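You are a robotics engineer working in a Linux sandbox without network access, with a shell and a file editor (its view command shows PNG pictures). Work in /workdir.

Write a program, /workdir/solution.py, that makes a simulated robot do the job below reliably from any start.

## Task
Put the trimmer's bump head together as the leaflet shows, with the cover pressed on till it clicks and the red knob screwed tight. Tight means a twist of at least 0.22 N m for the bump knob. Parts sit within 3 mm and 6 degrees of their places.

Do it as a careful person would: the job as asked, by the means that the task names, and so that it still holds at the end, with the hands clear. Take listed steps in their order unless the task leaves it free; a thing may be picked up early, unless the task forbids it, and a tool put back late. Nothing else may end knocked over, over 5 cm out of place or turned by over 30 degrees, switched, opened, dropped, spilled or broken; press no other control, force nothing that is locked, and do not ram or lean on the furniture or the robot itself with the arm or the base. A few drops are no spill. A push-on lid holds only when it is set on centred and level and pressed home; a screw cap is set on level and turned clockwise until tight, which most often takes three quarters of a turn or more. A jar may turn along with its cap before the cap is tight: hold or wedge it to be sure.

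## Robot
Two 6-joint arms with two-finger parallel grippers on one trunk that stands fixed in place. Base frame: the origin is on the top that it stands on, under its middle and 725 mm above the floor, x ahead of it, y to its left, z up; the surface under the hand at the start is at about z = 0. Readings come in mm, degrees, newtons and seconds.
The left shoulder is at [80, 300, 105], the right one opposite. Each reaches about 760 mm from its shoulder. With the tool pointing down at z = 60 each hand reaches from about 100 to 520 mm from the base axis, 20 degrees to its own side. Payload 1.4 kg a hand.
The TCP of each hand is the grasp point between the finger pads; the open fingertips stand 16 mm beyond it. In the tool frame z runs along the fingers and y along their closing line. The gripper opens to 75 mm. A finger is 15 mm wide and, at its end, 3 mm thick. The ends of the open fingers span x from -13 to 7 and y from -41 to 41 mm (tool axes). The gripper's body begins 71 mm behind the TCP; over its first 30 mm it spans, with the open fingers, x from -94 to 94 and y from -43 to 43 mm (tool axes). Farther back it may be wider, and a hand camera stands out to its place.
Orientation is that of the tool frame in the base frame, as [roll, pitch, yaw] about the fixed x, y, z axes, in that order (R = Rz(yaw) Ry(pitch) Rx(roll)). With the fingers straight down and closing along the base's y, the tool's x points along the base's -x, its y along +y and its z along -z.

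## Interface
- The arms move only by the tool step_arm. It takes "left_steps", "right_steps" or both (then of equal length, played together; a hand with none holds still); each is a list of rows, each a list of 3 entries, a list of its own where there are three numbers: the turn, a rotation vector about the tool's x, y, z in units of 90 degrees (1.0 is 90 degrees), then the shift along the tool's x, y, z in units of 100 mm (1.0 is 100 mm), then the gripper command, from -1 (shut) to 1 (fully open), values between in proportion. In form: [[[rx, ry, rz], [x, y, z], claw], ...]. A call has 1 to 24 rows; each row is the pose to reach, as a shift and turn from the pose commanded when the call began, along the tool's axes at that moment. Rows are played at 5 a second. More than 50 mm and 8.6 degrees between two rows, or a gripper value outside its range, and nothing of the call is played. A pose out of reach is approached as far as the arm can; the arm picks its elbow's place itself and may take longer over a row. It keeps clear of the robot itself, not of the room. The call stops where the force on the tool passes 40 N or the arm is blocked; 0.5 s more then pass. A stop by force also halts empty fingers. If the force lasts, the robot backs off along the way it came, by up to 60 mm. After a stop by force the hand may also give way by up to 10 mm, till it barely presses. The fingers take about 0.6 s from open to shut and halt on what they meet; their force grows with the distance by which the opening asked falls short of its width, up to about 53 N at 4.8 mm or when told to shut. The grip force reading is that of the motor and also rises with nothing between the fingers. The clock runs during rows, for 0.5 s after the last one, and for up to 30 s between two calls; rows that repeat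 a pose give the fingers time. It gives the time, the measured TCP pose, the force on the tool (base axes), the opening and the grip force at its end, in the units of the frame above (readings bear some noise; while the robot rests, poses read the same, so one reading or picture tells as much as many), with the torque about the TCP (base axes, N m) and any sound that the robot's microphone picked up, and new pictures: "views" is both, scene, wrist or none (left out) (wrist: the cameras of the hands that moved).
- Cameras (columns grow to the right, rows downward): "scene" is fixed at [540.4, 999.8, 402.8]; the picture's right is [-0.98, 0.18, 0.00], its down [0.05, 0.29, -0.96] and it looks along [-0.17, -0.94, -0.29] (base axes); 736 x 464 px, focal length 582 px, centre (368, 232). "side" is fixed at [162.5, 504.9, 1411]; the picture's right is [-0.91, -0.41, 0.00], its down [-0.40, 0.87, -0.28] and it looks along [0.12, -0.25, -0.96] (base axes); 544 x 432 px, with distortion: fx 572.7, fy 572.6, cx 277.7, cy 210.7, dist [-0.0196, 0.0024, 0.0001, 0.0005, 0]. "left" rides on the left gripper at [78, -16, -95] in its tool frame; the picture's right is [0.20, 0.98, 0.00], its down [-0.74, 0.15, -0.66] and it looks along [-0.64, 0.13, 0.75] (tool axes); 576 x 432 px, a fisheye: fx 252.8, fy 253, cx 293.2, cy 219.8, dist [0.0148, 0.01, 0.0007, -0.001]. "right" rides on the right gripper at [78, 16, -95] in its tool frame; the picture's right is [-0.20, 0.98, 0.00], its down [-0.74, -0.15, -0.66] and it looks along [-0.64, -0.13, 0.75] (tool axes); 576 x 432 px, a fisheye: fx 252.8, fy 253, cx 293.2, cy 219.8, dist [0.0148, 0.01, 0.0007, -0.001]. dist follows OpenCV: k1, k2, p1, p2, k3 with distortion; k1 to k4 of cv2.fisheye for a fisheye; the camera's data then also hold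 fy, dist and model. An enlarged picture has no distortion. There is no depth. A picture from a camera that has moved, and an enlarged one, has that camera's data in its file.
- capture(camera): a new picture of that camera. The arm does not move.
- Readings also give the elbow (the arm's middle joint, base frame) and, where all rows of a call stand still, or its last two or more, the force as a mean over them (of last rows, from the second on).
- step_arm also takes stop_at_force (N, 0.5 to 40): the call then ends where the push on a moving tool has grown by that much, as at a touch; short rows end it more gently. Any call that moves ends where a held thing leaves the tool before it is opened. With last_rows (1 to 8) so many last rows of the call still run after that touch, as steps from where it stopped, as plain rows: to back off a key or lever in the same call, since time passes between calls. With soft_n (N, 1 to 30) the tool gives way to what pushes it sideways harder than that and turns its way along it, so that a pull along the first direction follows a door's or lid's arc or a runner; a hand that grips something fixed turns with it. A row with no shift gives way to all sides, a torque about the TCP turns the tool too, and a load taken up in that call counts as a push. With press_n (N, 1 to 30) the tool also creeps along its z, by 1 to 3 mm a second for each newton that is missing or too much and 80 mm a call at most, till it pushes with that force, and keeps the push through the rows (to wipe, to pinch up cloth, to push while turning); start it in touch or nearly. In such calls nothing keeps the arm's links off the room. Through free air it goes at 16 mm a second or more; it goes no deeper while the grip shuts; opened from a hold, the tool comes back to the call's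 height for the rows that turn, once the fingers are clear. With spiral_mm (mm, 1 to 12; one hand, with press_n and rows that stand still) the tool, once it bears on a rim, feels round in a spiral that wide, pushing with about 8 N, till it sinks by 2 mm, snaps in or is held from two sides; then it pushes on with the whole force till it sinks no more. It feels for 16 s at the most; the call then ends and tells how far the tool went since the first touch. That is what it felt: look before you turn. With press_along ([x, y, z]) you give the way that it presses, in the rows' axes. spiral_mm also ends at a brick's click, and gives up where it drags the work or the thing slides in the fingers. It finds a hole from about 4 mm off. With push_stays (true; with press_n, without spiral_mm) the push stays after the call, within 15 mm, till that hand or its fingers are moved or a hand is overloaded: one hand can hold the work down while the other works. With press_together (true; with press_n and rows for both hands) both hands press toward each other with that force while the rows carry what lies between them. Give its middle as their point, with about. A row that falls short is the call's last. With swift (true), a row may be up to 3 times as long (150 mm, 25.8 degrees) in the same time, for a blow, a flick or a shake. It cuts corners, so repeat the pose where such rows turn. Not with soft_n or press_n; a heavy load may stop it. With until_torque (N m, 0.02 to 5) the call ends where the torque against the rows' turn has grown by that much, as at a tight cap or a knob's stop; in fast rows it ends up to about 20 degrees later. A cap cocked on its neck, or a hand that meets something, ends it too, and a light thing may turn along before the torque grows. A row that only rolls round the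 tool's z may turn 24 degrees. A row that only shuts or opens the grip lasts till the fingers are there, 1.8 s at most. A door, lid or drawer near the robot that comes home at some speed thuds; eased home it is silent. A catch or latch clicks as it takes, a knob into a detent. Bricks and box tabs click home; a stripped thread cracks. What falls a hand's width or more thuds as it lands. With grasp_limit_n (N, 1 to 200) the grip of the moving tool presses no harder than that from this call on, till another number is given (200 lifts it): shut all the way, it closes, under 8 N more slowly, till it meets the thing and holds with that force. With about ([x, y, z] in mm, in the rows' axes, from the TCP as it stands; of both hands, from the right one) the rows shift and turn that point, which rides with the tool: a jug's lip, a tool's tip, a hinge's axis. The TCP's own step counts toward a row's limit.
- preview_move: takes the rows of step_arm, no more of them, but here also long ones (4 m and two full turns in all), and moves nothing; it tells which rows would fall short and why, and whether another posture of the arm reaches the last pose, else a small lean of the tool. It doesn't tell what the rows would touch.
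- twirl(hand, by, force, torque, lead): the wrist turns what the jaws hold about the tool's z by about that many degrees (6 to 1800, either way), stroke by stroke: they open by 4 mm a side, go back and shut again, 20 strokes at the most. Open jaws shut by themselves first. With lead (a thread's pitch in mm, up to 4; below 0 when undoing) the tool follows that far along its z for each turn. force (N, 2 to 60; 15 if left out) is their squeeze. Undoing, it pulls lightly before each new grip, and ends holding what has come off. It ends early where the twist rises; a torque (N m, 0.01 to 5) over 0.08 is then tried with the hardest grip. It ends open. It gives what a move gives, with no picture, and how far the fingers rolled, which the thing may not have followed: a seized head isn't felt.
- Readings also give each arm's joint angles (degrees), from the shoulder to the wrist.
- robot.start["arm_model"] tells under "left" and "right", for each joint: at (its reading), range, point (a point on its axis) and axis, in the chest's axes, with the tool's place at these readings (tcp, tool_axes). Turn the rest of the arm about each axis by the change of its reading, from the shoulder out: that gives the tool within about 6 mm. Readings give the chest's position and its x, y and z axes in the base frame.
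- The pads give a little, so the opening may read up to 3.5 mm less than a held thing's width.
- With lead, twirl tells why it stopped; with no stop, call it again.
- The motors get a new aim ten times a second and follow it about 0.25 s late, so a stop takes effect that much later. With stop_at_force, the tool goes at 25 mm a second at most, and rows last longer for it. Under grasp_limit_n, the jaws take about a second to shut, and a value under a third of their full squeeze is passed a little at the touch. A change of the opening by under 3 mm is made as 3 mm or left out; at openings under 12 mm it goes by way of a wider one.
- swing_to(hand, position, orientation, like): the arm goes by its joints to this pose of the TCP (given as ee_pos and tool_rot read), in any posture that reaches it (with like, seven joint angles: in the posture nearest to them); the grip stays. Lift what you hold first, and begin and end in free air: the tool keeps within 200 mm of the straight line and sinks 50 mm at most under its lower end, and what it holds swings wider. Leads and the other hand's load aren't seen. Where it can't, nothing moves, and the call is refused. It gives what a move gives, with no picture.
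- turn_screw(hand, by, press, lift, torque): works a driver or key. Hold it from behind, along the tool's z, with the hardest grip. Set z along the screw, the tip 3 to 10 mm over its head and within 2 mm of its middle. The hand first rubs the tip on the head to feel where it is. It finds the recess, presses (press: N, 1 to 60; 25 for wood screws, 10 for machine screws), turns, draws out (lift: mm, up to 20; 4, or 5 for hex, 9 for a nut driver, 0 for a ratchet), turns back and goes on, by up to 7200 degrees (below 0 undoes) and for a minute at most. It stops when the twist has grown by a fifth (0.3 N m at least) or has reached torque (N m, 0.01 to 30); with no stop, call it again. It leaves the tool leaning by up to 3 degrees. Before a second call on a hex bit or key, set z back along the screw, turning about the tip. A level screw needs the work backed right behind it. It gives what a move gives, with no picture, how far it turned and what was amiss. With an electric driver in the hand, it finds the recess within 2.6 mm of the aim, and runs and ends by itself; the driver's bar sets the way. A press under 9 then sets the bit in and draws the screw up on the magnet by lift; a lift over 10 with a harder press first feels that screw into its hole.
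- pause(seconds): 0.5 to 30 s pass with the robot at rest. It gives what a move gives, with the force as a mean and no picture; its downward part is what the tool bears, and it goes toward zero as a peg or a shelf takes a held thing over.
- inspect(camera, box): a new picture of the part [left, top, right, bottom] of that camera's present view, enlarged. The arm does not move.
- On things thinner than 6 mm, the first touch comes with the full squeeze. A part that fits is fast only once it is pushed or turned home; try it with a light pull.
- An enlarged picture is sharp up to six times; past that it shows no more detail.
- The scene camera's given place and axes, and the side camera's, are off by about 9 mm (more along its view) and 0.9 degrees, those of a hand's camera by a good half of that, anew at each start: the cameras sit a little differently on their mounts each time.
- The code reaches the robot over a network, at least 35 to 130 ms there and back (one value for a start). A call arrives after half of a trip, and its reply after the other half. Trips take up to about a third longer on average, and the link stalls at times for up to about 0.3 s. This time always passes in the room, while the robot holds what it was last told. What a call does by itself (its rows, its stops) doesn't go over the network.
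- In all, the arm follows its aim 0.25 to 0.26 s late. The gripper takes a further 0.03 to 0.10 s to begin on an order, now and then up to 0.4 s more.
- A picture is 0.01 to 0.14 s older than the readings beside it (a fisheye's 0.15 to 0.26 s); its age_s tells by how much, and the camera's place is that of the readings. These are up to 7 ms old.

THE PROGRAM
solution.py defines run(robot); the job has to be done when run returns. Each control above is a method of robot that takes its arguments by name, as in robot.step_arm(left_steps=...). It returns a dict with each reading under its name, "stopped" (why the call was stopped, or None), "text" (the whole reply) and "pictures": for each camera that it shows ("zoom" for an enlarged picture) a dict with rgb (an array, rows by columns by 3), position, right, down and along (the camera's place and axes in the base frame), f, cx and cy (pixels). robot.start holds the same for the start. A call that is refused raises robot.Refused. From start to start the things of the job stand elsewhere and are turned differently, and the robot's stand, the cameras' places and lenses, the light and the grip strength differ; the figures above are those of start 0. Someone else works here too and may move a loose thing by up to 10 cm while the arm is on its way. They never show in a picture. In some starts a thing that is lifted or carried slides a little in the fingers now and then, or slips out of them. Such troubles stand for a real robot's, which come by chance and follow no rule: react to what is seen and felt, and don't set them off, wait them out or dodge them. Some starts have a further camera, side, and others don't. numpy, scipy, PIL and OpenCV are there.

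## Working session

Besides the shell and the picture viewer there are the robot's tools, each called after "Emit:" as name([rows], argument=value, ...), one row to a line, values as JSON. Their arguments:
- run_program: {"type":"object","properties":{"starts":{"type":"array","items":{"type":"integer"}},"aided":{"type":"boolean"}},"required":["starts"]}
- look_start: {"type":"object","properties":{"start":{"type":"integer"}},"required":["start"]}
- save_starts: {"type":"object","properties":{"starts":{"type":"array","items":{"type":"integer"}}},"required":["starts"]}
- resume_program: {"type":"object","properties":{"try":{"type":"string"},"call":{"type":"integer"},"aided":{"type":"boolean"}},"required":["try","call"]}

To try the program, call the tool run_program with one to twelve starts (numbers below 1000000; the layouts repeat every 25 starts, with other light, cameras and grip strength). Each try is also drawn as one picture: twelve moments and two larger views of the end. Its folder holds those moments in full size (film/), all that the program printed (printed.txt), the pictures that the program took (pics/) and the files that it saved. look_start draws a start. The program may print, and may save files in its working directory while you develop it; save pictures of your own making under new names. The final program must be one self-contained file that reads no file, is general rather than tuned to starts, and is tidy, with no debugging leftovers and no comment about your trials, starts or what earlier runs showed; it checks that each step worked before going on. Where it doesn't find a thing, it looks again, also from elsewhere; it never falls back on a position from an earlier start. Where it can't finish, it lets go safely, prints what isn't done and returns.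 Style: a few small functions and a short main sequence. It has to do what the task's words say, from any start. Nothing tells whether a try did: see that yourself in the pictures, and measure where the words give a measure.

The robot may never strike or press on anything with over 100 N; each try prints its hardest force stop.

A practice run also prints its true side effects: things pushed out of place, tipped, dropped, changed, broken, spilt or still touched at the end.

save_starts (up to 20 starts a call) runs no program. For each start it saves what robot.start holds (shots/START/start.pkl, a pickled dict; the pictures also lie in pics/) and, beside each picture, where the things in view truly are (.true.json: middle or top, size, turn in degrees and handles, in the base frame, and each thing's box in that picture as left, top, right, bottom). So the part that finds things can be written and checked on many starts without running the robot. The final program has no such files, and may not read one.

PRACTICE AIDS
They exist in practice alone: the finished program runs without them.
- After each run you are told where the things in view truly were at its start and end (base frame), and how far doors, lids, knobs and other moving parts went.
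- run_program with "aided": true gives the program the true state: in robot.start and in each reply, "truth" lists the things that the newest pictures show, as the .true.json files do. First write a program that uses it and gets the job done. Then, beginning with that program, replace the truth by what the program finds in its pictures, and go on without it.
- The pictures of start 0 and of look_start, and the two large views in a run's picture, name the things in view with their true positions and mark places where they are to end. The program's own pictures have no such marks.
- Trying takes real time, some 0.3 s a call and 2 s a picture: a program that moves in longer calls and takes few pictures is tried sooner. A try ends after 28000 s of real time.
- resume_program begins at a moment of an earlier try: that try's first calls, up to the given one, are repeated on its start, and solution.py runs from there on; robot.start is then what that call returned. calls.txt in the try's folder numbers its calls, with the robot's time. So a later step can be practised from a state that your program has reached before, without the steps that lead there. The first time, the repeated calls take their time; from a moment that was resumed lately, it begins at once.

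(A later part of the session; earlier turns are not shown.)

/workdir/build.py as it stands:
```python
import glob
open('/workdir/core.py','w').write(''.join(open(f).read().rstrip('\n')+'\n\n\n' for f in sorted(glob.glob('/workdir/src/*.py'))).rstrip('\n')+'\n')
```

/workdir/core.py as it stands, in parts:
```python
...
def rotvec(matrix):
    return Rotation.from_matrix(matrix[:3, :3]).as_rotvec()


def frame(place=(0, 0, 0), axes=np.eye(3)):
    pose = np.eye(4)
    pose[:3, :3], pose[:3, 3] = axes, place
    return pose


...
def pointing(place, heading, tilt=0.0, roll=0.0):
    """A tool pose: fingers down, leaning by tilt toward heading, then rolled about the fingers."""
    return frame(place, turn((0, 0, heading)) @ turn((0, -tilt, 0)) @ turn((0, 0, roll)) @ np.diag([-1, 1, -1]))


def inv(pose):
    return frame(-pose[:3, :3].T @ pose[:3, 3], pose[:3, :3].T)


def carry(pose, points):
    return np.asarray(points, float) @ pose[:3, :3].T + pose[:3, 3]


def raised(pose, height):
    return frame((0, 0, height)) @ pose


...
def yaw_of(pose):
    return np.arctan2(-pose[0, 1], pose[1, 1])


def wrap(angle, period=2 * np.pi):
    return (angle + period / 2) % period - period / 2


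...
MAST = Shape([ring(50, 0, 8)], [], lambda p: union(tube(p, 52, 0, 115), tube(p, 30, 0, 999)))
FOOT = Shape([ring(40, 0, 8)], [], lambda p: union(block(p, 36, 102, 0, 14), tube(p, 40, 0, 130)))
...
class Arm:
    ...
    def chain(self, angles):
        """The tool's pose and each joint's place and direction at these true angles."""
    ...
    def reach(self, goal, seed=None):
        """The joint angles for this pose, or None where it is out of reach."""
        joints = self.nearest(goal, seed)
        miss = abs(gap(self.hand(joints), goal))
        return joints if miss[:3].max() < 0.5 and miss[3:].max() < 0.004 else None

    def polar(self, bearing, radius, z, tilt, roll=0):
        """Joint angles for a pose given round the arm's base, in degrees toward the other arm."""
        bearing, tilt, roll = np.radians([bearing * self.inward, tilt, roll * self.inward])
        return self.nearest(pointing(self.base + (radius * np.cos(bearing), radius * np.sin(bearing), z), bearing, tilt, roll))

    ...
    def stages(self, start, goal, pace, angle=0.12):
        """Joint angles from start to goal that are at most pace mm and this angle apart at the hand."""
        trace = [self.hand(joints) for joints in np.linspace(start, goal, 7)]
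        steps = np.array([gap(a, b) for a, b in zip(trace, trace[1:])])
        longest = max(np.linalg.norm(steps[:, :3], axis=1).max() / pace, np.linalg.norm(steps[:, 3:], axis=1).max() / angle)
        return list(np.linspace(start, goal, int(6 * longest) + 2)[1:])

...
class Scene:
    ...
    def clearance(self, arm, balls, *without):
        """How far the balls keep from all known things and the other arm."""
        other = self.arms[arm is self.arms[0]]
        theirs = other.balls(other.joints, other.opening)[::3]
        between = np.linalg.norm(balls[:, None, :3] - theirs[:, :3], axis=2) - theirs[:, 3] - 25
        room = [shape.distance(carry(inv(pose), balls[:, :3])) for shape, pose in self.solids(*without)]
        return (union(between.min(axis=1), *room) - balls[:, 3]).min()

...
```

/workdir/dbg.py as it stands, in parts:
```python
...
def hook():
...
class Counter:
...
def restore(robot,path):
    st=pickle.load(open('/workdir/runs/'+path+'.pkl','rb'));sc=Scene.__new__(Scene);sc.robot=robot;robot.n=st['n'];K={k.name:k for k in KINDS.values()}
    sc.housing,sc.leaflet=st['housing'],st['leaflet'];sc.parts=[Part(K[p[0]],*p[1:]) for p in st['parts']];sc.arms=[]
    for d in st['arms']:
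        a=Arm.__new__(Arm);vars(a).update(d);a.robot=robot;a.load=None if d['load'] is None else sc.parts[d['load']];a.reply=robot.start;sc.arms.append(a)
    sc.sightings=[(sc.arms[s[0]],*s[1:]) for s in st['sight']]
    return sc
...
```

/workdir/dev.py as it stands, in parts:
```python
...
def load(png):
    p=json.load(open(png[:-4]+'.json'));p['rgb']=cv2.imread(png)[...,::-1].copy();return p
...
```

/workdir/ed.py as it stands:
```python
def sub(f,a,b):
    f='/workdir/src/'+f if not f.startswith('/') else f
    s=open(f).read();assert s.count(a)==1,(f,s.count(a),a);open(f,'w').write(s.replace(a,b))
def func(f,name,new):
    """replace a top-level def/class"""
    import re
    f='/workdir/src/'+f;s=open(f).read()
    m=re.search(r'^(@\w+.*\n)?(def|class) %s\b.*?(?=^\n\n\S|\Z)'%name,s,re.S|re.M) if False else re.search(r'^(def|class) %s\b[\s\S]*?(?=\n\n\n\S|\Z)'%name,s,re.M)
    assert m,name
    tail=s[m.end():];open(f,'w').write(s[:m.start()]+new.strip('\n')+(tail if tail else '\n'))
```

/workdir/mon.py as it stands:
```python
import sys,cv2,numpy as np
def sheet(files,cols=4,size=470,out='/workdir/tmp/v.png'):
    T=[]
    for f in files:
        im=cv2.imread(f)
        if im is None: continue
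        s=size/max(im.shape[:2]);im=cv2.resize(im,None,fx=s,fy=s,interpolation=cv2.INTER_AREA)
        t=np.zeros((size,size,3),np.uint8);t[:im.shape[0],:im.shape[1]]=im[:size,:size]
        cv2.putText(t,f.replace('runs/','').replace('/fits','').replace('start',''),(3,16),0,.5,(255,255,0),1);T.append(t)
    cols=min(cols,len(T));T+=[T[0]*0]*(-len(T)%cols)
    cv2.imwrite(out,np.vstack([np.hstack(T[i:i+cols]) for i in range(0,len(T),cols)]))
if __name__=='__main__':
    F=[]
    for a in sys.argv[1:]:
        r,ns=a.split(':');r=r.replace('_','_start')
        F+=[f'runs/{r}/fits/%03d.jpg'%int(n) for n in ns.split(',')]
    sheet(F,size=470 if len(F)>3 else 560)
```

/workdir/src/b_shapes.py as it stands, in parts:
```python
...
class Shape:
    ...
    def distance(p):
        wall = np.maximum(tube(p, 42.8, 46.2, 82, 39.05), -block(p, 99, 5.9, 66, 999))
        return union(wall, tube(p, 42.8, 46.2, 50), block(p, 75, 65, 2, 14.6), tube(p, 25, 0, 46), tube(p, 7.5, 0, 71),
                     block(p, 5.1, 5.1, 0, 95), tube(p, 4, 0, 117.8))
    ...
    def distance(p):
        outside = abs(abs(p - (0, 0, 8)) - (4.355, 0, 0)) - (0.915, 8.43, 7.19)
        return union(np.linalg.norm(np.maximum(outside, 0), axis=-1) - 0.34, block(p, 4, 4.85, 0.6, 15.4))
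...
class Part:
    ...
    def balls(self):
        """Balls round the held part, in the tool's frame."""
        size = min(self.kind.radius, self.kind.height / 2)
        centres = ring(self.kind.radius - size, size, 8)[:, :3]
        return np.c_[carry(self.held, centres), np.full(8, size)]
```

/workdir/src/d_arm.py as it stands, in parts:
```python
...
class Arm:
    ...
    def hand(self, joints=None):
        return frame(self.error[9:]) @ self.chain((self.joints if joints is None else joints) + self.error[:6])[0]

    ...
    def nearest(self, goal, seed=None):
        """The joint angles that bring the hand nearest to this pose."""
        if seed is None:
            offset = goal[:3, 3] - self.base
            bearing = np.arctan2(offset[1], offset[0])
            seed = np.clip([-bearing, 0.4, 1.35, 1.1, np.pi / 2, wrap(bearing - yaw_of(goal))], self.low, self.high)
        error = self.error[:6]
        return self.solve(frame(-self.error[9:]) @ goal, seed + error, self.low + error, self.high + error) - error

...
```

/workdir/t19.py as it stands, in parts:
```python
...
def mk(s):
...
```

```bash
cd /workdir; for s in 5 14; do echo == $s; grep "slide\|seated\|FAILED\|move \|saved install" runs/039_start$s/dbg.txt | cut -c1-150; done; echo == 22; grep -v "fit eyelet 0.[012]" runs/039_start22/dbg.txt | awk '/saved install0/{p=1} p' | grep -v "fit housing\|held" | cut -c1-130 | head -50
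```

```text
== 5
[15] saved install0 42 real 100
[25] move eyelet left 18 6.0 True [382.9  99.1  66. ]
[34] seated eyelet 0.25 [-0.  -0.  -0.2] [-0.2 -0.5  0.4] 0.25 0.25 0.21 0.21 0.09 0.12 0.12 0.17 0.17 0.09
[34] saved install1 91 real 208
[35] move eyelet left 12 18.0 True [439.4 155.5  66. ]
[43] seated eyelet 0.24 [-0.1  0.   0.3] [-0.4 -0.7  0.3] 0.23 0.23 0.24 0.14 0.12 0.12 0.13 0.10 0.11 0.05
[43] saved install2 117 real 262
[44] move spring left 22 12.0 True [411.1 127.3  50. ]
[50] slide [  0.5  -1.1 126.3] [0.1 0.7 0. ] lag [ 0.  -1.   2.6] False
[51] slide [ -0.1  -0.8 114.6] [ 0.1  0.6 -0. ] lag [-0.  -1.7  1.9] False
[52] slide [ -0.4   1.  100.2] [0.4 1.2 0. ] lag [ 1.2 -0.4  0.6] False
[53] slide [-0.5 -0.  91.5] [ 0.4  1.5 -0. ] lag [ 0.7 -0.8 -2.6] True
[54] slide [ 4.5  0.8 95. ] [0.4 1.4 0. ] lag [ -0.1  -2.1 -12.6] True
[55] slide [-0.5  0.2 88.3] [-0.2  0.5  0. ] lag [ 0.5 -0.5 -1.3] True
[56] slide [ 1.9  0.2 82.4] [-0.2  0.3 -0. ] lag [-0.5 -0.8 -2.2] True
[57] slide [ 0.7  1.1 74.1] [-0.2 -0.1 -0. ] lag [-0.2 -1.3  0.3] False
[58] slide [-0.8  2.7 71. ] [ 0.6  0.8 -0. ] lag [-1.6 -0.9 -5.9] True
[59] slide [-0.1 -0.  71. ] [ 0.6 -0.4  0. ] lag [ 3.  -1.5 -9.9] True
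[60] slide [-2.1  5.  71. ] [0.5 0.3 0. ] lag [-0.3  0.2 -3.5] True
[61] slide [-2.6  4.  65.9] [ 0.1 -0.3  0. ] lag [ 4.4 -2.4 -1.9] True
[62] slide [-2.8  4.3 60.1] [-0.  -1.1  0. ] lag [ 5.5 -1.5 -2.5] True
[63] slide [-0.7 -1.5 50. ] [-0.1 -0.8  0. ] lag [ 3.8 -0.9 -4.3] True
[64] seated spring 0.35 [0.  0.1 3. ] [-0.9  0.1 -0. ] 0.27 0.34 0.34 0.35 0.20 0.20 0.19 0.19 0.19 0.11
[64] FAILED the spring doesn't sit in its place
[239] FAILED the spring couldn't be put in
== 14
[19] saved install0 56 real 125
[32] FAILED the eyelet isn't where it was
[37] move eyelet left 18 6.0 True [353.3 140.4  66. ]
[50] seated eyelet 0.33 [ 0.   0.  -0.1] [-0.3  0.5 -0. ] 0.33 0.33 0.13 0.13 0.08 0.08 0.15 0.15 0.15 0.10
[50] saved install1 119 real 259
[51] move eyelet left 18 6.0 True [353.  220.2  66. ]
[59] seated eyelet 0.28 [ 0.1 -0.1 -0.3] [ 0.7  0.5 -1.1] 0.28 0.28 0.16 0.16 0.10 0.10 0.14 0.14 0.08 0.08
[59] saved install2 144 real 303
[60] move spring left 22 6.0 True [353.1 180.3  50. ]
[66] slide [  1.   -0.3 123.2] [ 0.   0.7 -0. ] lag [0.8 0.7 1.5] False
[67] slide [  1.9  -0.4 112.1] [-0.6  0.6 -0. ] lag [1.3 0.3 0.4] False
[68] slide [ 0.7 -0.4 99.7] [-0.1  0.2 -0. ] lag [ 0.5  0.3 -0.9] False
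[69] slide [ 0.7  0.2 86.2] [-0.2 -0.8 -0. ] lag [ 0.6 -0.  -0.9] False
[70] slide [ 0.5 -0.2 71.7] [ 0.4 -0.3  0. ] lag [ 0.4 -0.1  0.7] False
[71] slide [ 0.5 -0.1 71. ] [0.5 0.  0. ] lag [  1.1   0.2 -11.9] True
[72] slide [ 0.3  1.  64.5] [ 1.  -0.7  0. ] lag [ 0.6 -0.4 -2. ] False
[73] slide [ 0.7  0.5 52.9] [ 0.5 -0.7  0. ] lag [ 0.8 -0.2 -3. ] True
[74] slide [ 0.3 -0.9 50. ] [ 0.4 -0.6  0. ] lag [ 0.5 -0.6 -6.6] True
[75] seated spring 0.35 [-0.1 -0.   3.7] [ 0.2 -0.5  0. ] 0.28 0.35 0.35 0.28 0.28 0.28 0.16 0.18 0.18 0.14
[75] FAILED the spring doesn't sit in its place
[266] FAILED the spring couldn't be put in
== 22
[15] saved install0 42 real 102
[15] saved clear 42 real 102
[16] fit cover 0.39/1.00 [545.6  78.2   2.8] moved [-2.4 -1.8  2.8] [ 0.3 -0.2 -0.1]
[17] fit spool 0.09/0.83 [541.2  71.3  -1.1] moved [-12.8  -2.7  -1.1] [ -0.   -0.  -42.2]
[18] fit knob 0.00/0.00 [548.2  82.5   0. ] moved [-8.8 -6.5  0. ] [0. 0. 0.]
[19] fit knob 0.00/0.00 [394.9 195.8   0. ] moved [23.9 -7.2  0. ] [0. 0. 0.]
[20] fit spring 0.36/1.00 [225.6  -6.    1.8] moved [ 4.6 -8.   1.8] [-0.4 -0.1 -0. ]
[22] fit eyelet 0.79/0.29 [442.8 200.5  -0.1] moved [ 2.8 24.5 -0.1] [ 0.   0.  68.7]
[27] fit eyelet 0.30/0.54 [439.5  41.5  -0.3] moved [-9.5  0.5 -0.3] [  0.  -0. -90.]
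[29] fit eyelet 0.56/0.38 [39.4 21.9  0.2] moved [ 10.4 -25.1   0.2] [ -0.1   0.  -50.3]
[32] fit spool 0.21/0.95 [520.9  69.9   3.4] moved [-0.1  1.9  3.4] [ -0.1  -0.2 -31.1]
[33] fit spool 0.39/1.00 [667.7  71.   -0.3] moved [ 2.7  0.  -0.3] [-0.1 -0.5 13.5]
[34] fit knob 0.25/0.37 [554.1  73.4  -0.4] moved [ 0.1 -0.6 -0.4] [ 0. -0.  0.]
[43] fit eyelet 0.33/0.37 [661.4  93.3  -0.3] moved [  8.4 -10.7  -0.3] [-0.2 -0.  14.2]
[47] fit knob 0.38/1.00 [205.8 194.5   1.5] moved [-0.2 -8.5  1.5] [ 0.2  0.3 -1.8]
[48] fit eyelet 0.30/0.18 [430.5 213.4   0.9] moved [  2.5 -13.6   0.9] [  0.   0. -29.]
[54] fit eyelet 0.61/1.00 [274.4  91.1   4.5] moved [-3.6 -0.9  4.5] [ 0.2  0.3 31.5]
[56] fit eyelet 0.69/0.37 [218.5 194.    0. ] moved [-5.5 12.   0. ] [ -0.1   0.1 -88.6]
[57] fit eyelet 0.41/0.52 [30.7 38.9 -0.4] moved [ 16.7 -20.1  -0.4] [ 0.  -0.1 45.1]
[58] fit eyelet 0.31/0.50 [192.2 185.7   0.4] moved [  4.2 -26.3   0.4] [-0.   0.  16.6]
[62] fit eyelet 0.53/0.99 [276.   80.6   0.9] moved [1.  6.6 0.9] [-0.1  0.1 31.4]
[63] fit eyelet 0.48/0.99 [271.7  85.7   2.2] moved [-2.7 -5.4  2.2] [ 0.1 -0.   0.7]
[63] move eyelet left 12 24.0 True [411.5 100.1  66. ]
[64] FAILED the eyelet isn't where it was
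[64] saved clear 107 real 234
[67] fit eyelet 0.54/1.00 [257.6  18.1   4.3] moved [-5.4  4.1  4.3] [-0.   0.3 18.3]
[68] fit eyelet 0.57/1.00 [257.3  12.9   3.4] moved [-0.3 -5.2  3.4] [-0.1  0.1  0.1]
[68] move eyelet left 18 6.0 True [331.7 100.3  66. ]
[69] fit eyelet 0.57/1.00 [257.2  12.6   2.1] moved [-0.1 -0.3 -1.4] [-0.1  0.1 -0.2]
[70] fit eyelet 0.56/1.00 [258.1  13.    2.6] moved [0.8 0.4 0.6] [-0.2 -0.   0.2]
[71] fit eyelet 0.48/0.67 [257.5  14.4  22.7] moved [ 0.4 -0.4 -0.8] [-0.2  0.4 -0.2]
[71] saved hover 126 real 265
[72] fit eyelet 0.51/0.67 [331.6  99.3 100.2] moved [-0.6 -0.   0.7] [0.4 0.3 0.4]
[73] fit eyelet 0.47/0.67 [329.9 100.4  84.8] moved [-0.2  0.1  0.3] [ 0.5  0.1 -0.1]
[74] fit eyelet 0.51/0.67 [327.3 101.1  83.6] moved [-0.4 -0.   0.5] [0.4 0.2 0.2]
[74] rim [-42.6   1.9  83.7] lag [-1.  -1.4 -8.9]
[75] fit eyelet 0.47/0.68 [329.4  98.5  82.9] moved [-1.4 -0.2  1.6] [0.1 0.2 0.3]
[75] try 0 [0.3 0.2 0. ] [ 0.1 -0.3  0.1] 0.1 lag [-1.1 -0.9 -8.7]
[76] fit eyelet 0.50/0.67 [328.6  98.4  75.9] moved [-1.5 -0.3  2. ] [-0.2 -0.2  0.4]
[76] try 1 [-0.3 -0.4 -7.8] [0.3 0.  0.5] 0.2 lag [-0.7 -0.7 -1.3]
[77] seated eyelet 0.40 [-0.1 -0.1  0.5] [ 0.4 -0.8  0.1] 0.39 0.40 0.26 0.26 0.10 0.10 0.11 0.11 0.08 0.09
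[77] saved install1 143 real 301
[78] FAILED the eyelet isn't where it was
[78] saved clear 145 real 305
[83] fit eyelet 0.80/0.28 [442.6 200.5  -0. ] moved [ 2.6 27.5 -0. ] [ 0.1  0.1 68.6]
[90] fit eyelet 0.54/0.38 [38.9 22.5  0.1] moved [ -2.1 -15.5   0.1] [ -0.1   0.  -50.3]
[120] fit eyelet 0.62/0.16 [40.7 14.6 -0.1] moved [-6.3 -8.4 -0.1] [ -0.1   0.  -58.4]
[147] fit eyelet 0.41/0.18 [706.3 322.3  -0.1] moved [-12.7   5.3  -0.1] [  0.    0.  -44.4]
[161] fit eyelet 0.57/0.43 [459.8  81.6  -0. ] moved [-16.2  -1.4  -0. ] [  0.2  -0.1 -34.9]
[162] fit eyelet 0.67/0.32 [308.2 553.4  -0.3] moved [15.2  8.4 -0.3] [ 0.2  0.1 58.5]
```

```bash
cd /workdir && grep -v "fit housing\|held" runs/039_start21/dbg.txt | awk '/saved install4/{p=1} p' | cut -c1-220 | head -24; echo; grep -B6 -A12 "FAILED" runs/039_start16/dbg.txt | grep -v "fit eyelet 0.[012]" | cut -c1-220 | head -40; grep -B3 -A6 "FAILED the eyelet" runs/039_start14/dbg.txt | cut -c1-150
```

```text
[74] saved install4 183 real 432
[75] fit cover 0.34/1.00 [ 254.2 -215.     0.4] moved [-4.   5.2  0.4] [-0.2  0.2  0. ]
[75] move cover right 50 6.0 False [280. -60.   0.]
[76] fit cover 0.36/0.97 [ 254.2 -214.1    0.5] moved [0.  0.8 0.1] [-0.5  0.2  0. ]
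[77] fit cover 0.38/0.95 [ 254.3 -214.     0.5] moved [ 0.   0.2 -0. ] [-0.4  0.1  0. ]
[78] fit cover 0.34/0.94 [ 252.1 -214.9   21.6] moved [-0.1  0.1 -0. ] [-0.4  0.1  0. ]
[79] fit cover 0.31/1.00 [282.5 -58.9   1.3] moved [2.6 0.3 1.3] [ 0.3 -0.7 -0.1]
[79] move cover right 50 30.0 False [280. 210.   0.]
[80] fit cover 0.28/1.00 [281.8 -59.6   1.8] moved [-0.7 -0.7  0.5] [-0.2  0.1  0. ]
[81] fit cover 0.31/0.96 [281.8 -59.5   1.3] moved [-0.   0.  -0.5] [-0.1 -0.1 -0. ]
[82] fit cover 0.30/0.93 [280.  -60.4  22. ] moved [0.2 0.5 0.1] [-0.2 -0.1  0. ]
[82] FAILED the arm's way is blocked
[82] saved clear 211 real 497
[83] fit cover 0.28/1.00 [283.7 -29.    1.7] moved [ 1.8 -0.3  1.7] [ 0.2 -0.6 -0.1]
[83] move cover right 50 30.0 False [280. 210.   0.]
[84] fit cover 0.31/1.00 [282.5 -28.7   2.1] moved [-1.3  0.2  0.4] [ 0.2 -0.3 -0. ]
[85] fit cover 0.33/0.96 [283.  -28.9   1.6] moved [ 0.5 -0.2 -0.5] [ 0.3 -0.4  0. ]
[86] fit cover 0.31/0.93 [281.  -31.6  20.4] moved [-0.2  0.1  0.2] [ 0.1 -0.3  0. ]
[86] FAILED the arm's way is blocked
[86] saved clear 232 real 553
[87] fit cover 0.28/1.00 [281.4 -29.1   1.4] moved [0.5 0.2 1.4] [-0.1 -0.1 -0. ]
[87] move cover right 50 30.0 False [280. 210.   0.]
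[88] fit cover 0.30/1.00 [280.  -29.3   2.1] moved [-1.4 -0.3  0.7] [ 0.1 -0.3 -0. ]
[89] fit cover 0.34/0.95 [279.5 -28.7   1.9] moved [-0.5  0.6 -0.2] [ 0.2 -0.4 -0. ]

[53] fit housing 0.51/0.72 [334.8 -49.4   0.5] moved [0.1 1.3 0.5] [ 0.4  0.1 -0. ]
[53] try 6 [ 0.1  0.6 -9.2] [0.5 0.4 1.3] 0.1 lag [ 0.7 -0.6 -1.7]
[54] fit housing 0.54/0.77 [334.2 -48.9   0.5] moved [-0.5  1.8  0.5] [0.2 0.2 0.2]
[54] seated eyelet 0.54 [-0.   0.  -0.4] [-0.4  0.1 -0.1] 0.54 0.54 0.20 0.19 0.11 0.10 0.10 0.12 0.12 0.07
[54] saved install1 122 real 267
[54] play right {} None [('right hand out of reach, approached as far as the arm can', "row 14 (row 14: the arm would meet the robot's body; short by 13.0 mm and 0.0 degrees)")] at [  78.7 -138.8  169.6] F [0.2, -0.1, 1.
[54] FAILED the arm's way is blocked
[54] saved clear 124 real 274
[58] fit eyelet 0.38/1.00 [227.9 181.3   5.7] moved [ 3.9 -3.7  5.7] [ -0.1   0.1 -74.3]
[59] FAILED the eyelet isn't where it was
[59] saved clear 135 real 298
[60] fit eyelet 0.40/1.00 [164.3 256.5   1.1] moved [6.3 2.5 1.1] [ -0.1   0.  -60.9]
[61] fit eyelet 0.54/1.00 [162.  255.4   1.9] moved [-2.3 -1.2  1.9] [0.  0.1 0.6]
[61] move eyelet left 12 6.0 False [190. -30.   0.]
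[62] fit eyelet 0.59/1.00 [161.5 254.9   1.1] moved [-0.4 -0.5 -0.7] [0.1 0.1 0.2]
[63] fit eyelet 0.62/1.00 [161.2 254.4   1.6] moved [-0.4 -0.5  0.5] [ 0.1  0.  -0.3]
[64] fit eyelet 0.47/0.71 [159.2 254.9  23.5] moved [ 0.  -0.1 -0.4] [ 0.1 -0.  -0.2]
[64] held across 0.3 deeper 0.2
[65] fit eyelet 0.58/1.00 [191.9 -29.1   2.9] moved [1.8 2.  2.9] [-0.2  0.1  0.4]
[65] move eyelet left 18 18.0 True [363.  -78.8  66. ]
[66] fit eyelet 0.59/1.00 [192.7 -28.2   2.5] moved [ 0.8  0.9 -0.4] [-0.2  0.1  0.2]
[67] fit eyelet 0.67/1.00 [192.2 -28.1   1.9] moved [-0.5  0.1 -0.6] [-0.1  0.1 -0.1]
[30] fit spool 0.11/1.00 [551.9   4.6  -1.6] moved [15.9  2.6 -1.6] [-0.2 -0.1  0.5]
[31] fit spool 0.41/1.00 [564.4  -5.    0.3] moved [-4.6 -1.   0.3] [ -1.   -0.  -28.7]
[32] fit eyelet 0.17/1.00 [279.2 431.8   0. ] moved [12.5 26.   0. ] [ 0.1  0.  33.5]
[32] FAILED the eyelet isn't where it was
[32] saved clear 76 real 165
[33] fit eyelet 0.00/0.00 [389.1  89.4   0. ] moved [-14.9 -11.6   0. ] [  0.   0. -90.]
[34] fit eyelet 0.00/0.00 [417.6 109.3   0. ] moved [-16.4 -12.7   0. ] [  0.   0. -90.]
[35] fit eyelet 0.09/0.54 [489.  126.4   0.1] moved [19.   4.4  0.1] [ -0.   -0.  -74.5]
[36] fit eyelet 0.38/1.00 [299.6 494.    3. ] moved [3.6 3.  3. ] [  0.1   0.2 -10.6]
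[37] fit eyelet 0.38/1.00 [297.1 496.6   3. ] moved [-2.5  2.6  3. ] [ 0.2  0.2 -0. ]
```

```bash
cd /workdir && python3 mon.py 039_5:34,43,64,55 039_14:59,75 039_16:54 039_22:77; grep -h "seated" runs/039_start{7,16,21}/dbg.txt | cut -c1-150; grep -h -c "try " runs/039_start*/dbg.txt; grep -h "wind\|press \[" runs/039_start{7,16}/dbg.txt
```

```text
[43] seated eyelet 0.52 [ 0.1 -0.1  1. ] [ 0.1  0.3 -0.4] 0.52 0.52 0.52 0.23 0.17 0.19 0.19 0.15 0.17 0.11
[54] seated eyelet 0.44 [0.  0.  0.4] [-0.1  0.3  0.2] 0.44 0.44 0.18 0.18 0.09 0.13 0.13 0.11 0.11 0.04
[72] seated spring 0.39 [-0.1  0.   2.2] [ 0.3 -0.4 -0. ] 0.30 0.39 0.39 0.27 0.17 0.20 0.19 0.16 0.13 0.14
[86] seated spool 0.49 [-0.1  0.   0.6] [-0.2 -0.  -0. ] 0.49 0.49 0.49 0.49 0.11 0.11 0.14 0.14 0.14 0.16
[98] seated cover 0.38 [0.1 0.1 0.6] [-0.8  0.1 -0. ] 0.37 0.37 0.38 0.38 0.38 0.10 0.08 0.07 0.07 0.04
[109] seated knob 0.38 [-0.  -0.1  1.1] [ 0.4 -0.1  0. ] 0.38 0.38 0.38 0.38 0.12 0.11 0.10 0.14 0.14 0.14
[54] seated eyelet 0.54 [-0.   0.  -0.4] [-0.4  0.1 -0.1] 0.54 0.54 0.20 0.19 0.11 0.10 0.10 0.12 0.12 0.07
[76] seated eyelet 0.60 [ 0.  -0.   0.8] [0.7 0.2 0.1] 0.59 0.60 0.60 0.19 0.20 0.20 0.20 0.08 0.08 0.08
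[91] seated spring 0.39 [ 0.  -0.1  2.2] [1.6 0.7 0. ] 0.36 0.39 0.39 0.19 0.16 0.16 0.10 0.10 0.11 0.14
[109] seated spool 0.47 [-0.1  0.1  0.4] [-0.6 -0.4 -0. ] 0.47 0.47 0.47 0.10 0.11 0.12 0.10 0.10 0.10 0.14
[121] seated cover 0.35 [0.1 0.1 0.4] [-0.9  0.1 -0. ] 0.34 0.34 0.34 0.35 0.35 0.07 0.08 0.08 0.07 0.05
[132] seated knob 0.37 [-0.1  0.   1.7] [-0.2 -1.1  0. ] 0.37 0.37 0.37 0.37 0.37 0.10 0.09 0.14 0.14 0.14
[35] seated eyelet 0.41 [ 0.  -0.1  0.2] [ 0.9 -0.   0.5] 0.41 0.41 0.13 0.10 0.14 0.14 0.14 0.14 0.14 0.05
[45] seated eyelet 0.36 [-0.   0.1 -0.8] [-0.8  0.5 -0.5] 0.36 0.32 0.21 0.21 0.13 0.12 0.12 0.12 0.13 0.08
[59] seated spring 0.27 [0.1 0.  0.6] [ 0.4  2.  -0. ] 0.27 0.17 0.19 0.16 0.06 0.06 0.08 0.06 0.06 0.07
[74] seated spool 0.47 [-0.1  0.   0.9] [-0.6 -0.3  0.2] 0.47 0.47 0.47 0.12 0.11 0.11 0.11 0.10 0.10 0.15
7
11
4
2
3
4
[97] press [ -0.6  -0.5 -10.5] [1.9, -0.6, 11.5] None
[97] press [  0.1  -0.2 -16. ] [1.3, -0.2, 16.1] None
[97] press [ -0.4  -0.1 -20.6] [0.9, -0.9, 21.8] snap
[107] wind [-0.28, -0.44, 0.17] -2.465922999234643
[107] wind [-0.18, -0.2, 0.44] -3.933031212393215
[107] wind [-0.25, -0.22, 0.49] -4.102410504666992
[120] press [-0.6  1.2 -8.4] [0.5, 1.4, 5.9] None
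[120] press [ -0.7   0.9 -14. ] [3.2, 2.6, 9.6] None
[120] press [ -0.7   1.  -19.6] [1.8, 1.7, 9.8] None
[120] press [ -0.4   0.9 -24.7] [-0.1, 0.4, 11.8] None
[120] press [ -0.2   0.8 -29.9] [0.4, -0.5, 15.6] None
[120] press [ -0.2   1.2 -34.8] [0.8, -0.7, 17.4] snap
[130] wind [0.08, 0.08, 0.27] -2.6648135045302936
[130] wind [0.37, 0.42, 0.72] -4.520694570210451
```

View /workdir/tmp/v.png

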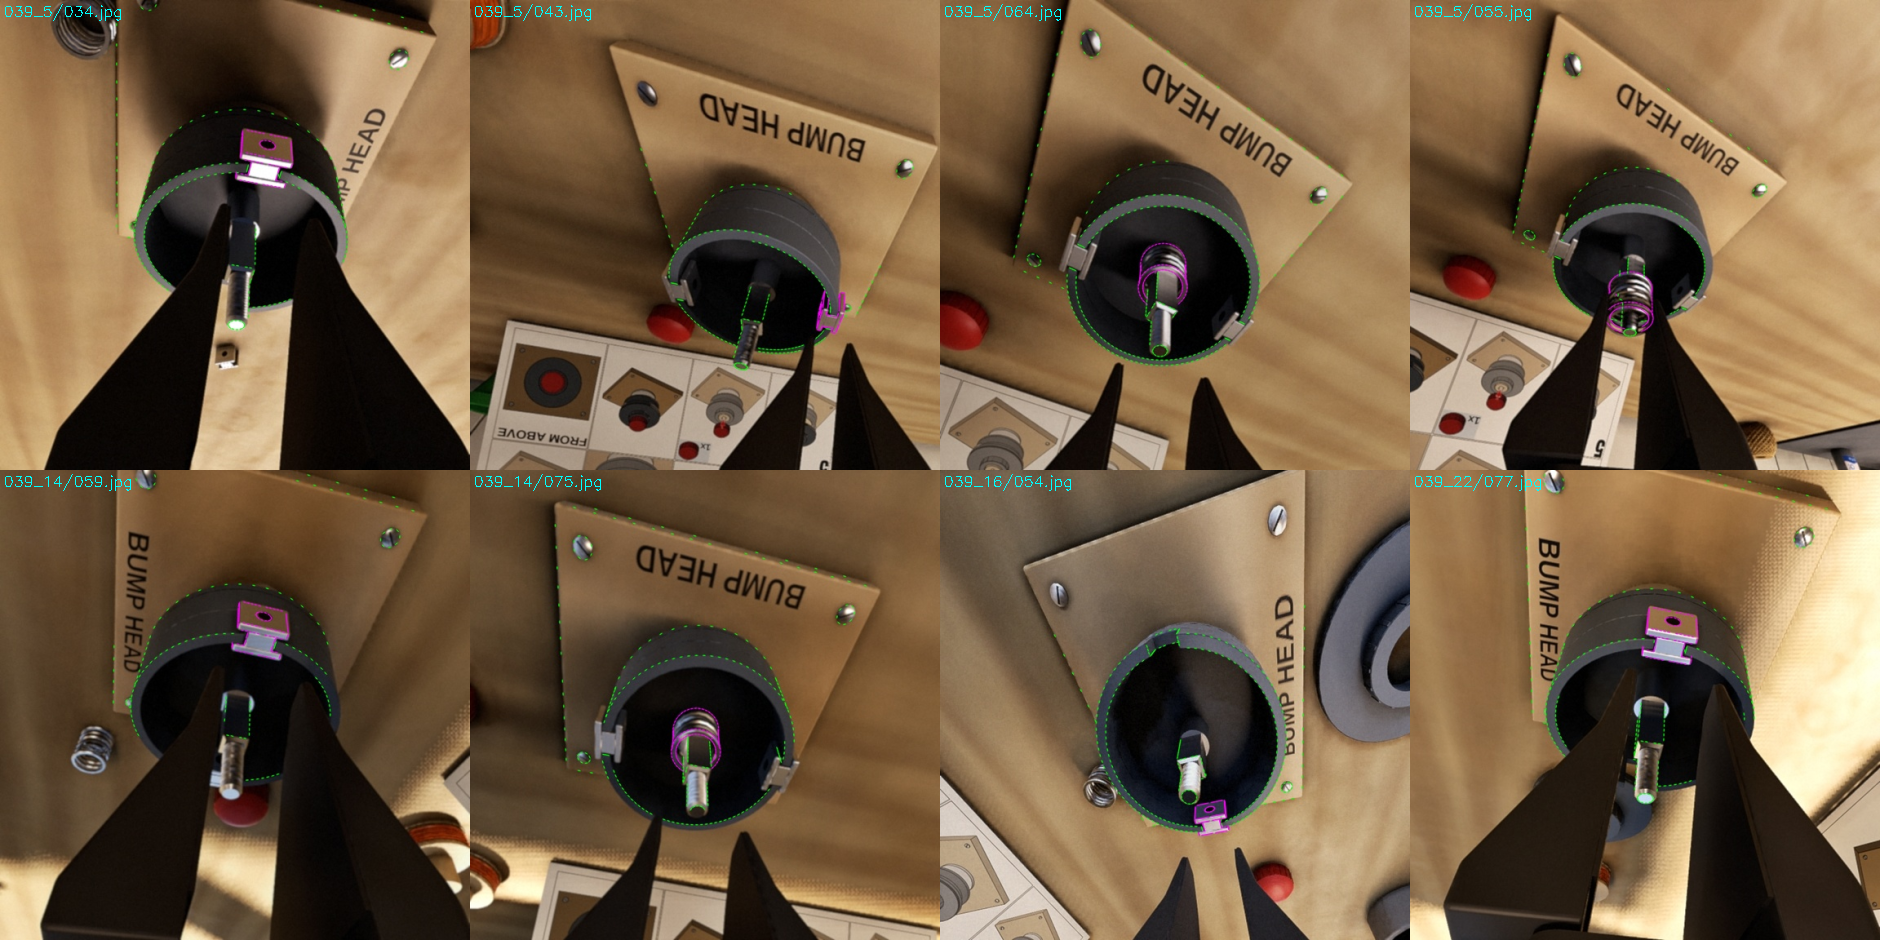

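```bash
cd /workdir && cat > solution.py <<'E'
import sys; sys.path.insert(0,'/workdir')
from dbg import *
def run(robot):
    hook();robot=Counter(robot);sc=restore(robot,'039_start16/install0_41') if os.path.exists('/workdir/runs/039_start16/install0_41.pkl') else None
    a=sc.arms[1]
    def pv(path):
        back=inv(a.chain(a.aim)[0]);moves=[back@a.chain(j)[0] for j in path]
        rows=[[list(rotvec(m)/(np.pi/2)),list(m[:3,3]/100),0] for m in moves]
        return robot.preview_move(right_steps=rows)
    r=pv([a.polar(20,200,200,20)]);print({k:v for k,v in r.items()})
    r=pv([a.polar(45,170,200,20),a.polar(90,160,170,10,60)]);print({k:v for k,v in r.items()})
    for roll in (0,90,-90):
      for z,tilt in ((230,20),(170,0),(30,6),(30,30)):
        out=[]
        for b in (0,60,75,90,105,120,135):
          s=''
          for rad in (130,170,210,250):
            t=pv([a.polar(b*k/3,rad,z,tilt,roll*k/3) for k in (1,2,3)])['text'];s+='B' if 'body' in t else 'x' if 'short' in t else '.'
          out.append('%d:%s'%(b,s))
        print(roll,z,tilt,*out)
E
ls runs/039_start16/*.pkl
```

```text
runs/039_start16/clear_124.pkl
runs/039_start16/clear_135.pkl
runs/039_start16/clear_418.pkl
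runs/039_start16/clear_42.pkl
runs/039_start16/hover_169.pkl
runs/039_start16/hover_200.pkl
runs/039_start16/hover_253.pkl
runs/039_start16/hover_285.pkl
runs/039_start16/hover_319.pkl
runs/039_start16/hover_94.pkl
runs/039_start16/install0_42.pkl
runs/039_start16/install1_122.pkl
runs/039_start16/install2_190.pkl
runs/039_start16/install3_225.pkl
runs/039_start16/install4_275.pkl
runs/039_start16/install5_309.pkl
```

```bash
cd /workdir && sed -i 's/install0_41/install0_42/g' solution.py
```

```text
(no output)
```

Emit:
resume_program(try="039_start16", call=42)

```text
start 16: the program ran to its end; ended at 104 s after 338 calls; force stops 0; side effects: none; picture: runs/040_start16/film.png
truly, at the start (base frame, mm): line eyelet middle [223.0, 179.0, 8.0], turned 106.0 degrees; line eyelet middle [74.0, -59.0, 8.0], turned -125.0 degrees; coil spring middle [367.0, 34.0, 12.0], turned 132.0 degrees; line spool middle [494.0, -219.0, 24.0], turned 11.0 degrees; spool cover middle [245.0, -139.0, 11.0], turned 72.0 degrees; bump knob middle [184.0, 49.0, 13.0], turned -19.0 degrees; leaflet middle [533.0, 173.0, 133.0], turned -47.0 degrees; twine ball middle [212.0, 537.0, 34.0], turned -45.0 degrees
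truly, at the end (base frame, mm): line eyelet middle [223.0, 179.0, 8.0], turned 106.0 degrees; line eyelet middle [74.0, -59.0, 8.0], turned -125.0 degrees; coil spring middle [367.0, 34.0, 12.0], turned 132.0 degrees; line spool middle [494.0, -219.0, 24.0], turned 11.0 degrees; spool cover middle [245.0, -139.0, 11.0], turned 72.0 degrees; bump knob middle [184.0, 49.0, 13.0], turned -19.0 degrees; twine ball middle [212.0, 537.0, 34.0], turned -45.0 degrees; leaflet middle [533.0, 173.0, 133.0], turned -47.0 degrees
{'stopped': None, 'text': 'every row is in reach', 'every row is in reach': '', 'pictures': {}}
{'stopped': None, 'text': 'every row is in reach', 'every row is in reach': '', 'pictures': {}}
0 230 20 0:.... 60:.... 75:.... 90:...x 105:xxxx 120:xxxx 135:xxxx
0 170 0 0:.... 60:.... 75:.... 90:.... 105:xxxB 120:xxBB 135:xBxB
0 30 6 0:BB.. 60:BB.. 75:BB.. 90:BBBB 105:BBBB 120:BBBB 135:BBBB
0 30 30 0:BBB. 60:BBB. 75:BBB. 90:BBBB 105:BBBB 120:BBBB 135:BBBB
90 230 20 0:.... 60:.... 75:.... 90:xxxx 105:xxxx 120:xxxx 135:xxxx
90 170 0 0:.... 60:.... 75:.... 90:xxxx 105:xxxB 120:xxBB 135:xxBB
90 30 6 0:BB.. 60:BB.. 75:BB.. 90:BBBB 105:BBBB 120:BBBB 135:BBBB
90 30 30 0:BBB. 60:BBB. 75:BBB. 90:BBBB 105:BBBB 120:BBBB 135:BBBB
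-90 230 20 0:.... 60:.... 75:.... 90:..xx 105:xxxx 120:xxxx 135:xxxx
-90 170 0 0:.... 60:.... 75:.... 90:.xxx 105:xxxx 120:xxBx 135:xxxx
-90 30 6 0:B... 60:B... 75:B... 90:B..B 105:BBBB 120:BBBB 135:BBBB
-90 30 30 0:BB.. 60:BB.. 75:BB.. 90:BBBB 105:BBBB 120:BBBB 135:BBBB
```

```bash
cd /workdir && grep "move \|fit eyelet 0.[3-9][0-9]/\(1\|0.[7-9]\)" runs/039_start16/dbg.txt | head -12 | cut -c1-120; grep "move " runs/039_start7/dbg.txt | cut -c1-120; python3 - <<'E'
import pickle,numpy as np
s=pickle.load(open('shots/16/start.pkl','rb'));print(s['arm_model']['right']['range'])
st=pickle.load(open('runs/039_start16/install1_122.pkl','rb'))
for p in st['parts']: print(p[0],None if p[1] is None else p[1][:3,3].round())
E
cat > solution.py <<'E'
import sys; sys.path.insert(0,'/workdir')
from dbg import *
import re
def run(robot):
    hook();robot=Counter(robot);sc=restore(robot,'039_start16/install0_42')
    a=sc.arms[1]
    def pv(path):
        back=inv(a.chain(a.aim)[0]);moves=[back@a.chain(j)[0] for j in path]
        rows=[[list(rotvec(m)/(np.pi/2)),list(m[:3,3]/100),0] for m in moves]
        return robot.preview_move(right_steps=rows)['text']
    for P in ((105,130,230,20),(105,170,170,0),(90,250,230,20),(90,130,170,0,90),(120,150,170,0,-90)):
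        j=a.polar(*P);print(P,np.degrees(j),pv(a.stages(a.aim,j,60,.3))[:330])
    # lowest free height of the TCP round the base, tool upright, by heading
    for head in (0,90,180,-90):
        print('heading',head)
        for y in range(-240,1,40):
            row=''
            for x in range(-40,241,40):
                j=a.reach(pointing((x,y,20),np.radians(head),.1));h=a.reach(pointing((x,y,130),np.radians(head),.1))
                if j is None or h is None: row+='  ';continue
                t=pv(a.stages(a.aim,h,70,.35)+[j]);mine=sc.clearance(a,a.balls(j,37),*sc.parts)>0
                row+=('.' if 'every row' in t else 'B' if 'body' in t else 'x')+(' ' if mine else '!')
            print('%4d'%y,row)
E
```

```text
[21] fit eyelet 0.45/1.00 [ 76.3 -57.2   2.7] moved [-3.7  3.8  2.7] [ 0.2 -0.2 55.4]
[35] fit eyelet 0.52/0.98 [ 79.3 -66.4   1.5] moved [ 5.3 -2.4  1.5] [-0.2  0.4 55. ]
[36] fit eyelet 0.52/0.71 [ 76.1 -57.1   4.3] moved [-0.1  0.1  4.3] [ 0.1  0.  -0.1]
[36] move eyelet right 12 30.0 False [160. -60.   0.]
[40] fit eyelet 0.48/1.00 [157.8 -54.5   3.8] moved [-3.9  2.2  3.8] [0.2 0.1 0.2]
[40] move eyelet right 18 6.0 True [306.4 -22.5  66. ]
[41] fit eyelet 0.53/1.00 [157.1 -54.3   3.7] moved [-0.8  0.2 -0.1] [0.2 0.1 0.1]
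[42] fit eyelet 0.53/1.00 [156.8 -54.2   3.6] moved [-0.3  0.1 -0. ] [0.1 0.  0.1]
[43] fit eyelet 0.48/0.70 [157.3 -55.3  23.6] moved [ 0.9  0.9 -1.2] [0.1 0.3 0.3]
[44] fit eyelet 0.47/0.75 [306.3 -20.9  98. ] moved [-0.3  0.8 -1.1] [-0.  -0.4  0.3]
[45] fit eyelet 0.45/0.72 [306.1 -21.9  86.7] moved [-0.7  0.9 -1.3] [-0.2  0.1 -0.2]
[46] fit eyelet 0.43/0.75 [303.4 -17.   82.5] moved [-0.7  1.2 -1.5] [ 0.1 -0.1  0.2]
[35] move eyelet left 18 6.0 True [201.1 270.1  66. ]
[44] move eyelet left 18 6.0 True [201.3 190.3  66. ]
[55] move spring left 22 6.0 True [201.2 230.2  50. ]
[73] move spool left 29 6.0 True [201.2 230.2  54.3]
[87] move cover left 50 6.0 True [201.2 230.2  78. ]
[99] move knob left 41 6.0 True [201.2 230.2 108. ]
[[-148.0, 173.0], [-88.0, 118.0], [0.0, 0.0], [2.0, 175.0], [-88.0, 88.0], [2.0, 178.0], [-118.0, 118.0]]
eyelet [306. -23.  66.]
eyelet [ 79. -66.   0.]
spring [371.  36.   0.]
spool [ 496. -226.    0.]
cover [ 248. -137.    0.]
knob [187.  52.   0.]
```

Emit:
resume_program(try="039_start16", call=42)

```text
start 16: the program ran to its end; ended at 84 s after 89 calls; force stops 0; side effects: none; picture: runs/041_start16/film.png
truly, at the start (base frame, mm): line eyelet middle [223.0, 179.0, 8.0], turned 106.0 degrees; line eyelet middle [74.0, -59.0, 8.0], turned -125.0 degrees; coil spring middle [367.0, 34.0, 12.0], turned 132.0 degrees; line spool middle [494.0, -219.0, 24.0], turned 11.0 degrees; spool cover middle [245.0, -139.0, 11.0], turned 72.0 degrees; bump knob middle [184.0, 49.0, 13.0], turned -19.0 degrees; leaflet middle [533.0, 173.0, 133.0], turned -47.0 degrees; twine ball middle [212.0, 537.0, 34.0], turned -45.0 degrees
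truly, at the end (base frame, mm): line eyelet middle [223.0, 179.0, 8.0], turned 106.0 degrees; line eyelet middle [74.0, -59.0, 8.0], turned -125.0 degrees; coil spring middle [367.0, 34.0, 12.0], turned 132.0 degrees; line spool middle [494.0, -219.0, 24.0], turned 11.0 degrees; spool cover middle [245.0, -139.0, 11.0], turned 72.0 degrees; bump knob middle [184.0, 49.0, 13.0], turned -19.0 degrees; twine ball middle [212.0, 537.0, 34.0], turned -45.0 degrees; leaflet middle [533.0, 173.0, 133.0], turned -47.0 degrees
(105, 130, 230, 20) [-146.5  -77.6  114.8   86.5  129.    38.4] right hand would fall short: row 11 (row 11: joint 4 at its end (1 is at the shoulder); short by 33.0 mm and 335.0 degrees; another posture of the arm reaches the last pose)
(105, 170, 170, 0) [-146.5  -61.4  131.6   86.5  145.   116.5] right hand would fall short: row 11 (row 11: joint 4 at its end (1 is at the shoulder); short by 24.0 mm and 251.0 degrees; another posture of the arm reaches the last pose)
(90, 250, 230, 20) [-49.7 -86.5 102.5  86.5  35.   10. ] every row is in reach
(90, 130, 170, 0, 90) [-100.2  -86.5  126.6   86.5  103.8   31.4] every row is in reach
(120, 150, 170, 0, -90) [-146.5  -86.5  143.6   86.5  106.2  116.5] right hand would fall short: row 12, 13, 14, 15, 16 (row 12: joint 1 at its end (1 is at the shoulder); short by 20.0 mm and 327.0 degrees; no clear posture reaches the last pose from here)
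heading 0
-240         B!.!.!. 
-200       B!B . . . 
-160       B . . . . 
-120       . . . . . 
 -80       .!.!. . .!
 -40         B!.!. .!
   0         .!.!. .!
heading 90
-240       B!B!B . . 
-200       B!B!. . . 
-160       B!B!. . . 
-120       B!. . . . 
 -80       B!. . . .!
 -40       B!. . . .!
   0       B!. . . . 
heading 180
-240                 
-200                 
-160         B .     
-120         . .     
 -80         B!. .   
 -40         B!. .   
   0         B!. . .!
heading -90
-240             . . 
-200               . 
-160                 
-120                 
 -80                 
 -40                 
   0
```

```bash
cd /workdir && python3 - <<'E'
from t19 import *
np.set_printoptions(precision=1,suppress=True,linewidth=170)
sc=mk(16)
for a in sc.arms:
    print(a.side,a.axes.round(1).tolist(),np.degrees(a.low),np.degrees(a.high))
    for P in ((30,200,170,0),(30,200,170,0,40),(75,200,170,0),(100,200,170,0)): print(P,np.degrees(a.polar(*P)))
E
```

```text
left [[0.0, 0.0, -1.0], [0.0, 1.0, 0.0], [0.0, 1.0, 0.0], [0.0, 1.0, 0.0], [1.0, -0.0, -0.0], [0.0, 0.0, 1.0]] [-146.5  -86.5   40.   -86.5   35.  -116.5] [171.5 116.5 173.5  86.5 145.  116.5]
(30, 200, 170, 0) [30.  -5.4 99.4 85.9 90.  -0. ]
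(30, 200, 170, 0, 40) [ 36.9  -7.2 101.   86.1  90.  -33.1]
(75, 200, 170, 0) [75.  -5.4 99.4 85.9 90.  -0. ]
(100, 200, 170, 0) [100.   -5.4  99.4  85.9  90.   -0. ]
right [[0.0, 0.0, 1.0], [-0.0, 1.0, 0.0], [-0.0, 1.0, 0.0], [-0.0, 1.0, 0.0], [-1.0, -0.0, 0.0], [-0.0, 0.0, -1.0]] [-146.5  -86.5   40.   -86.5   35.  -116.5] [171.5 116.5 173.5  86.5 145.  116.5]
(30, 200, 170, 0) [30.  -5.4 99.4 85.9 90.  -0. ]
(30, 200, 170, 0, 40) [ 36.9  -7.2 101.   86.1  90.  -33.1]
(75, 200, 170, 0) [75.  -5.4 99.4 85.9 90.  -0. ]
(100, 200, 170, 0) [-146.5  -62.7  129.6   86.5  145.   116.5]
```

```bash
cd /workdir && python3 - <<'E'
from ed import *
sub('d_arm.py',"""            seed = np.clip([-bearing, 0.4, 1.35, 1.1, np.pi / 2, wrap(bearing - yaw_of(goal))], self.low, self.high)
""","""            swivel, roll = self.inward * np.array([bearing, wrap(bearing - yaw_of(goal))])
            seed = np.clip([swivel, 0.4, 1.35, 1.1, np.pi / 2, roll], self.low, self.high)
""")
E
python3 build.py; cat > solution.py <<'E'
import sys; sys.path.insert(0,'/workdir')
from dbg import *
def run(robot):
    hook();robot=Counter(robot);sc=restore(robot,'039_start16/install0_42');D=[];rng=np.random.default_rng(0)
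    for a in sc.arms:
      def pv(path):
        back=inv(a.chain(a.aim)[0]);moves=[back@a.chain(j)[0] for j in path]
        rows=[[list(rotvec(m)/(np.pi/2)),list(m[:3,3]/100),0] for m in moves]
        return robot.preview_move(**{a.side+'_steps':rows})['text']
      n=0
      while n<450:
        b=rng.uniform(-30,140);r=rng.uniform(100,330);z=rng.choice([18,40,100,170,230]);tilt=rng.choice([0,6,12,24,36]);roll=rng.uniform(-110,110)
        B=np.radians(b*a.inward);p=a.base+(r*np.cos(B),r*np.sin(B),z)
        j=a.reach(pointing(p,B+np.radians(roll),np.radians(tilt)))
        if j is None: continue
        bl=a.balls(j,37);c=[(s.distance(carry(inv(P),bl[:,:3]))-bl[:,3]).min() for s,P in ((MAST,np.eye(4)),(FOOT,frame(a.base)))]
        if min(c)<-5 or (min(c)>60 and rng.random()<.8): continue
        h=a.nearest(raised(a.hand(j),max(0,190-z)),j)
        path=a.stages(a.aim,h,90,.45)+a.stages(h,j,70,.3)
        if len(path)>24: continue
        D.append((a.side,b,r,z,tilt,roll,j,len(path),pv(path),c));n+=1
    pickle.dump(D,open('D.pkl','wb'))
E
```

```text
(no output)
```

Emit:
resume_program(try="039_start16", call=42)

```text
start 16: the program ran to its end; ended at 155 s after 900 calls; force stops 0; side effects: none; picture: runs/042_start16/film.png
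truly, at the start (base frame, mm): line eyelet middle [223.0, 179.0, 8.0], turned 106.0 degrees; line eyelet middle [74.0, -59.0, 8.0], turned -125.0 degrees; coil spring middle [367.0, 34.0, 12.0], turned 132.0 degrees; line spool middle [494.0, -219.0, 24.0], turned 11.0 degrees; spool cover middle [245.0, -139.0, 11.0], turned 72.0 degrees; bump knob middle [184.0, 49.0, 13.0], turned -19.0 degrees; leaflet middle [533.0, 173.0, 133.0], turned -47.0 degrees; twine ball middle [212.0, 537.0, 34.0], turned -45.0 degrees
truly, at the end (base frame, mm): line eyelet middle [223.0, 179.0, 8.0], turned 106.0 degrees; line eyelet middle [74.0, -59.0, 8.0], turned -125.0 degrees; coil spring middle [367.0, 34.0, 12.0], turned 132.0 degrees; line spool middle [494.0, -219.0, 24.0], turned 11.0 degrees; spool cover middle [245.0, -139.0, 11.0], turned 72.0 degrees; bump knob middle [184.0, 49.0, 13.0], turned -19.0 degrees; twine ball middle [212.0, 537.0, 34.0], turned -45.0 degrees; leaflet middle [533.0, 173.0, 133.0], turned -47.0 degrees
```

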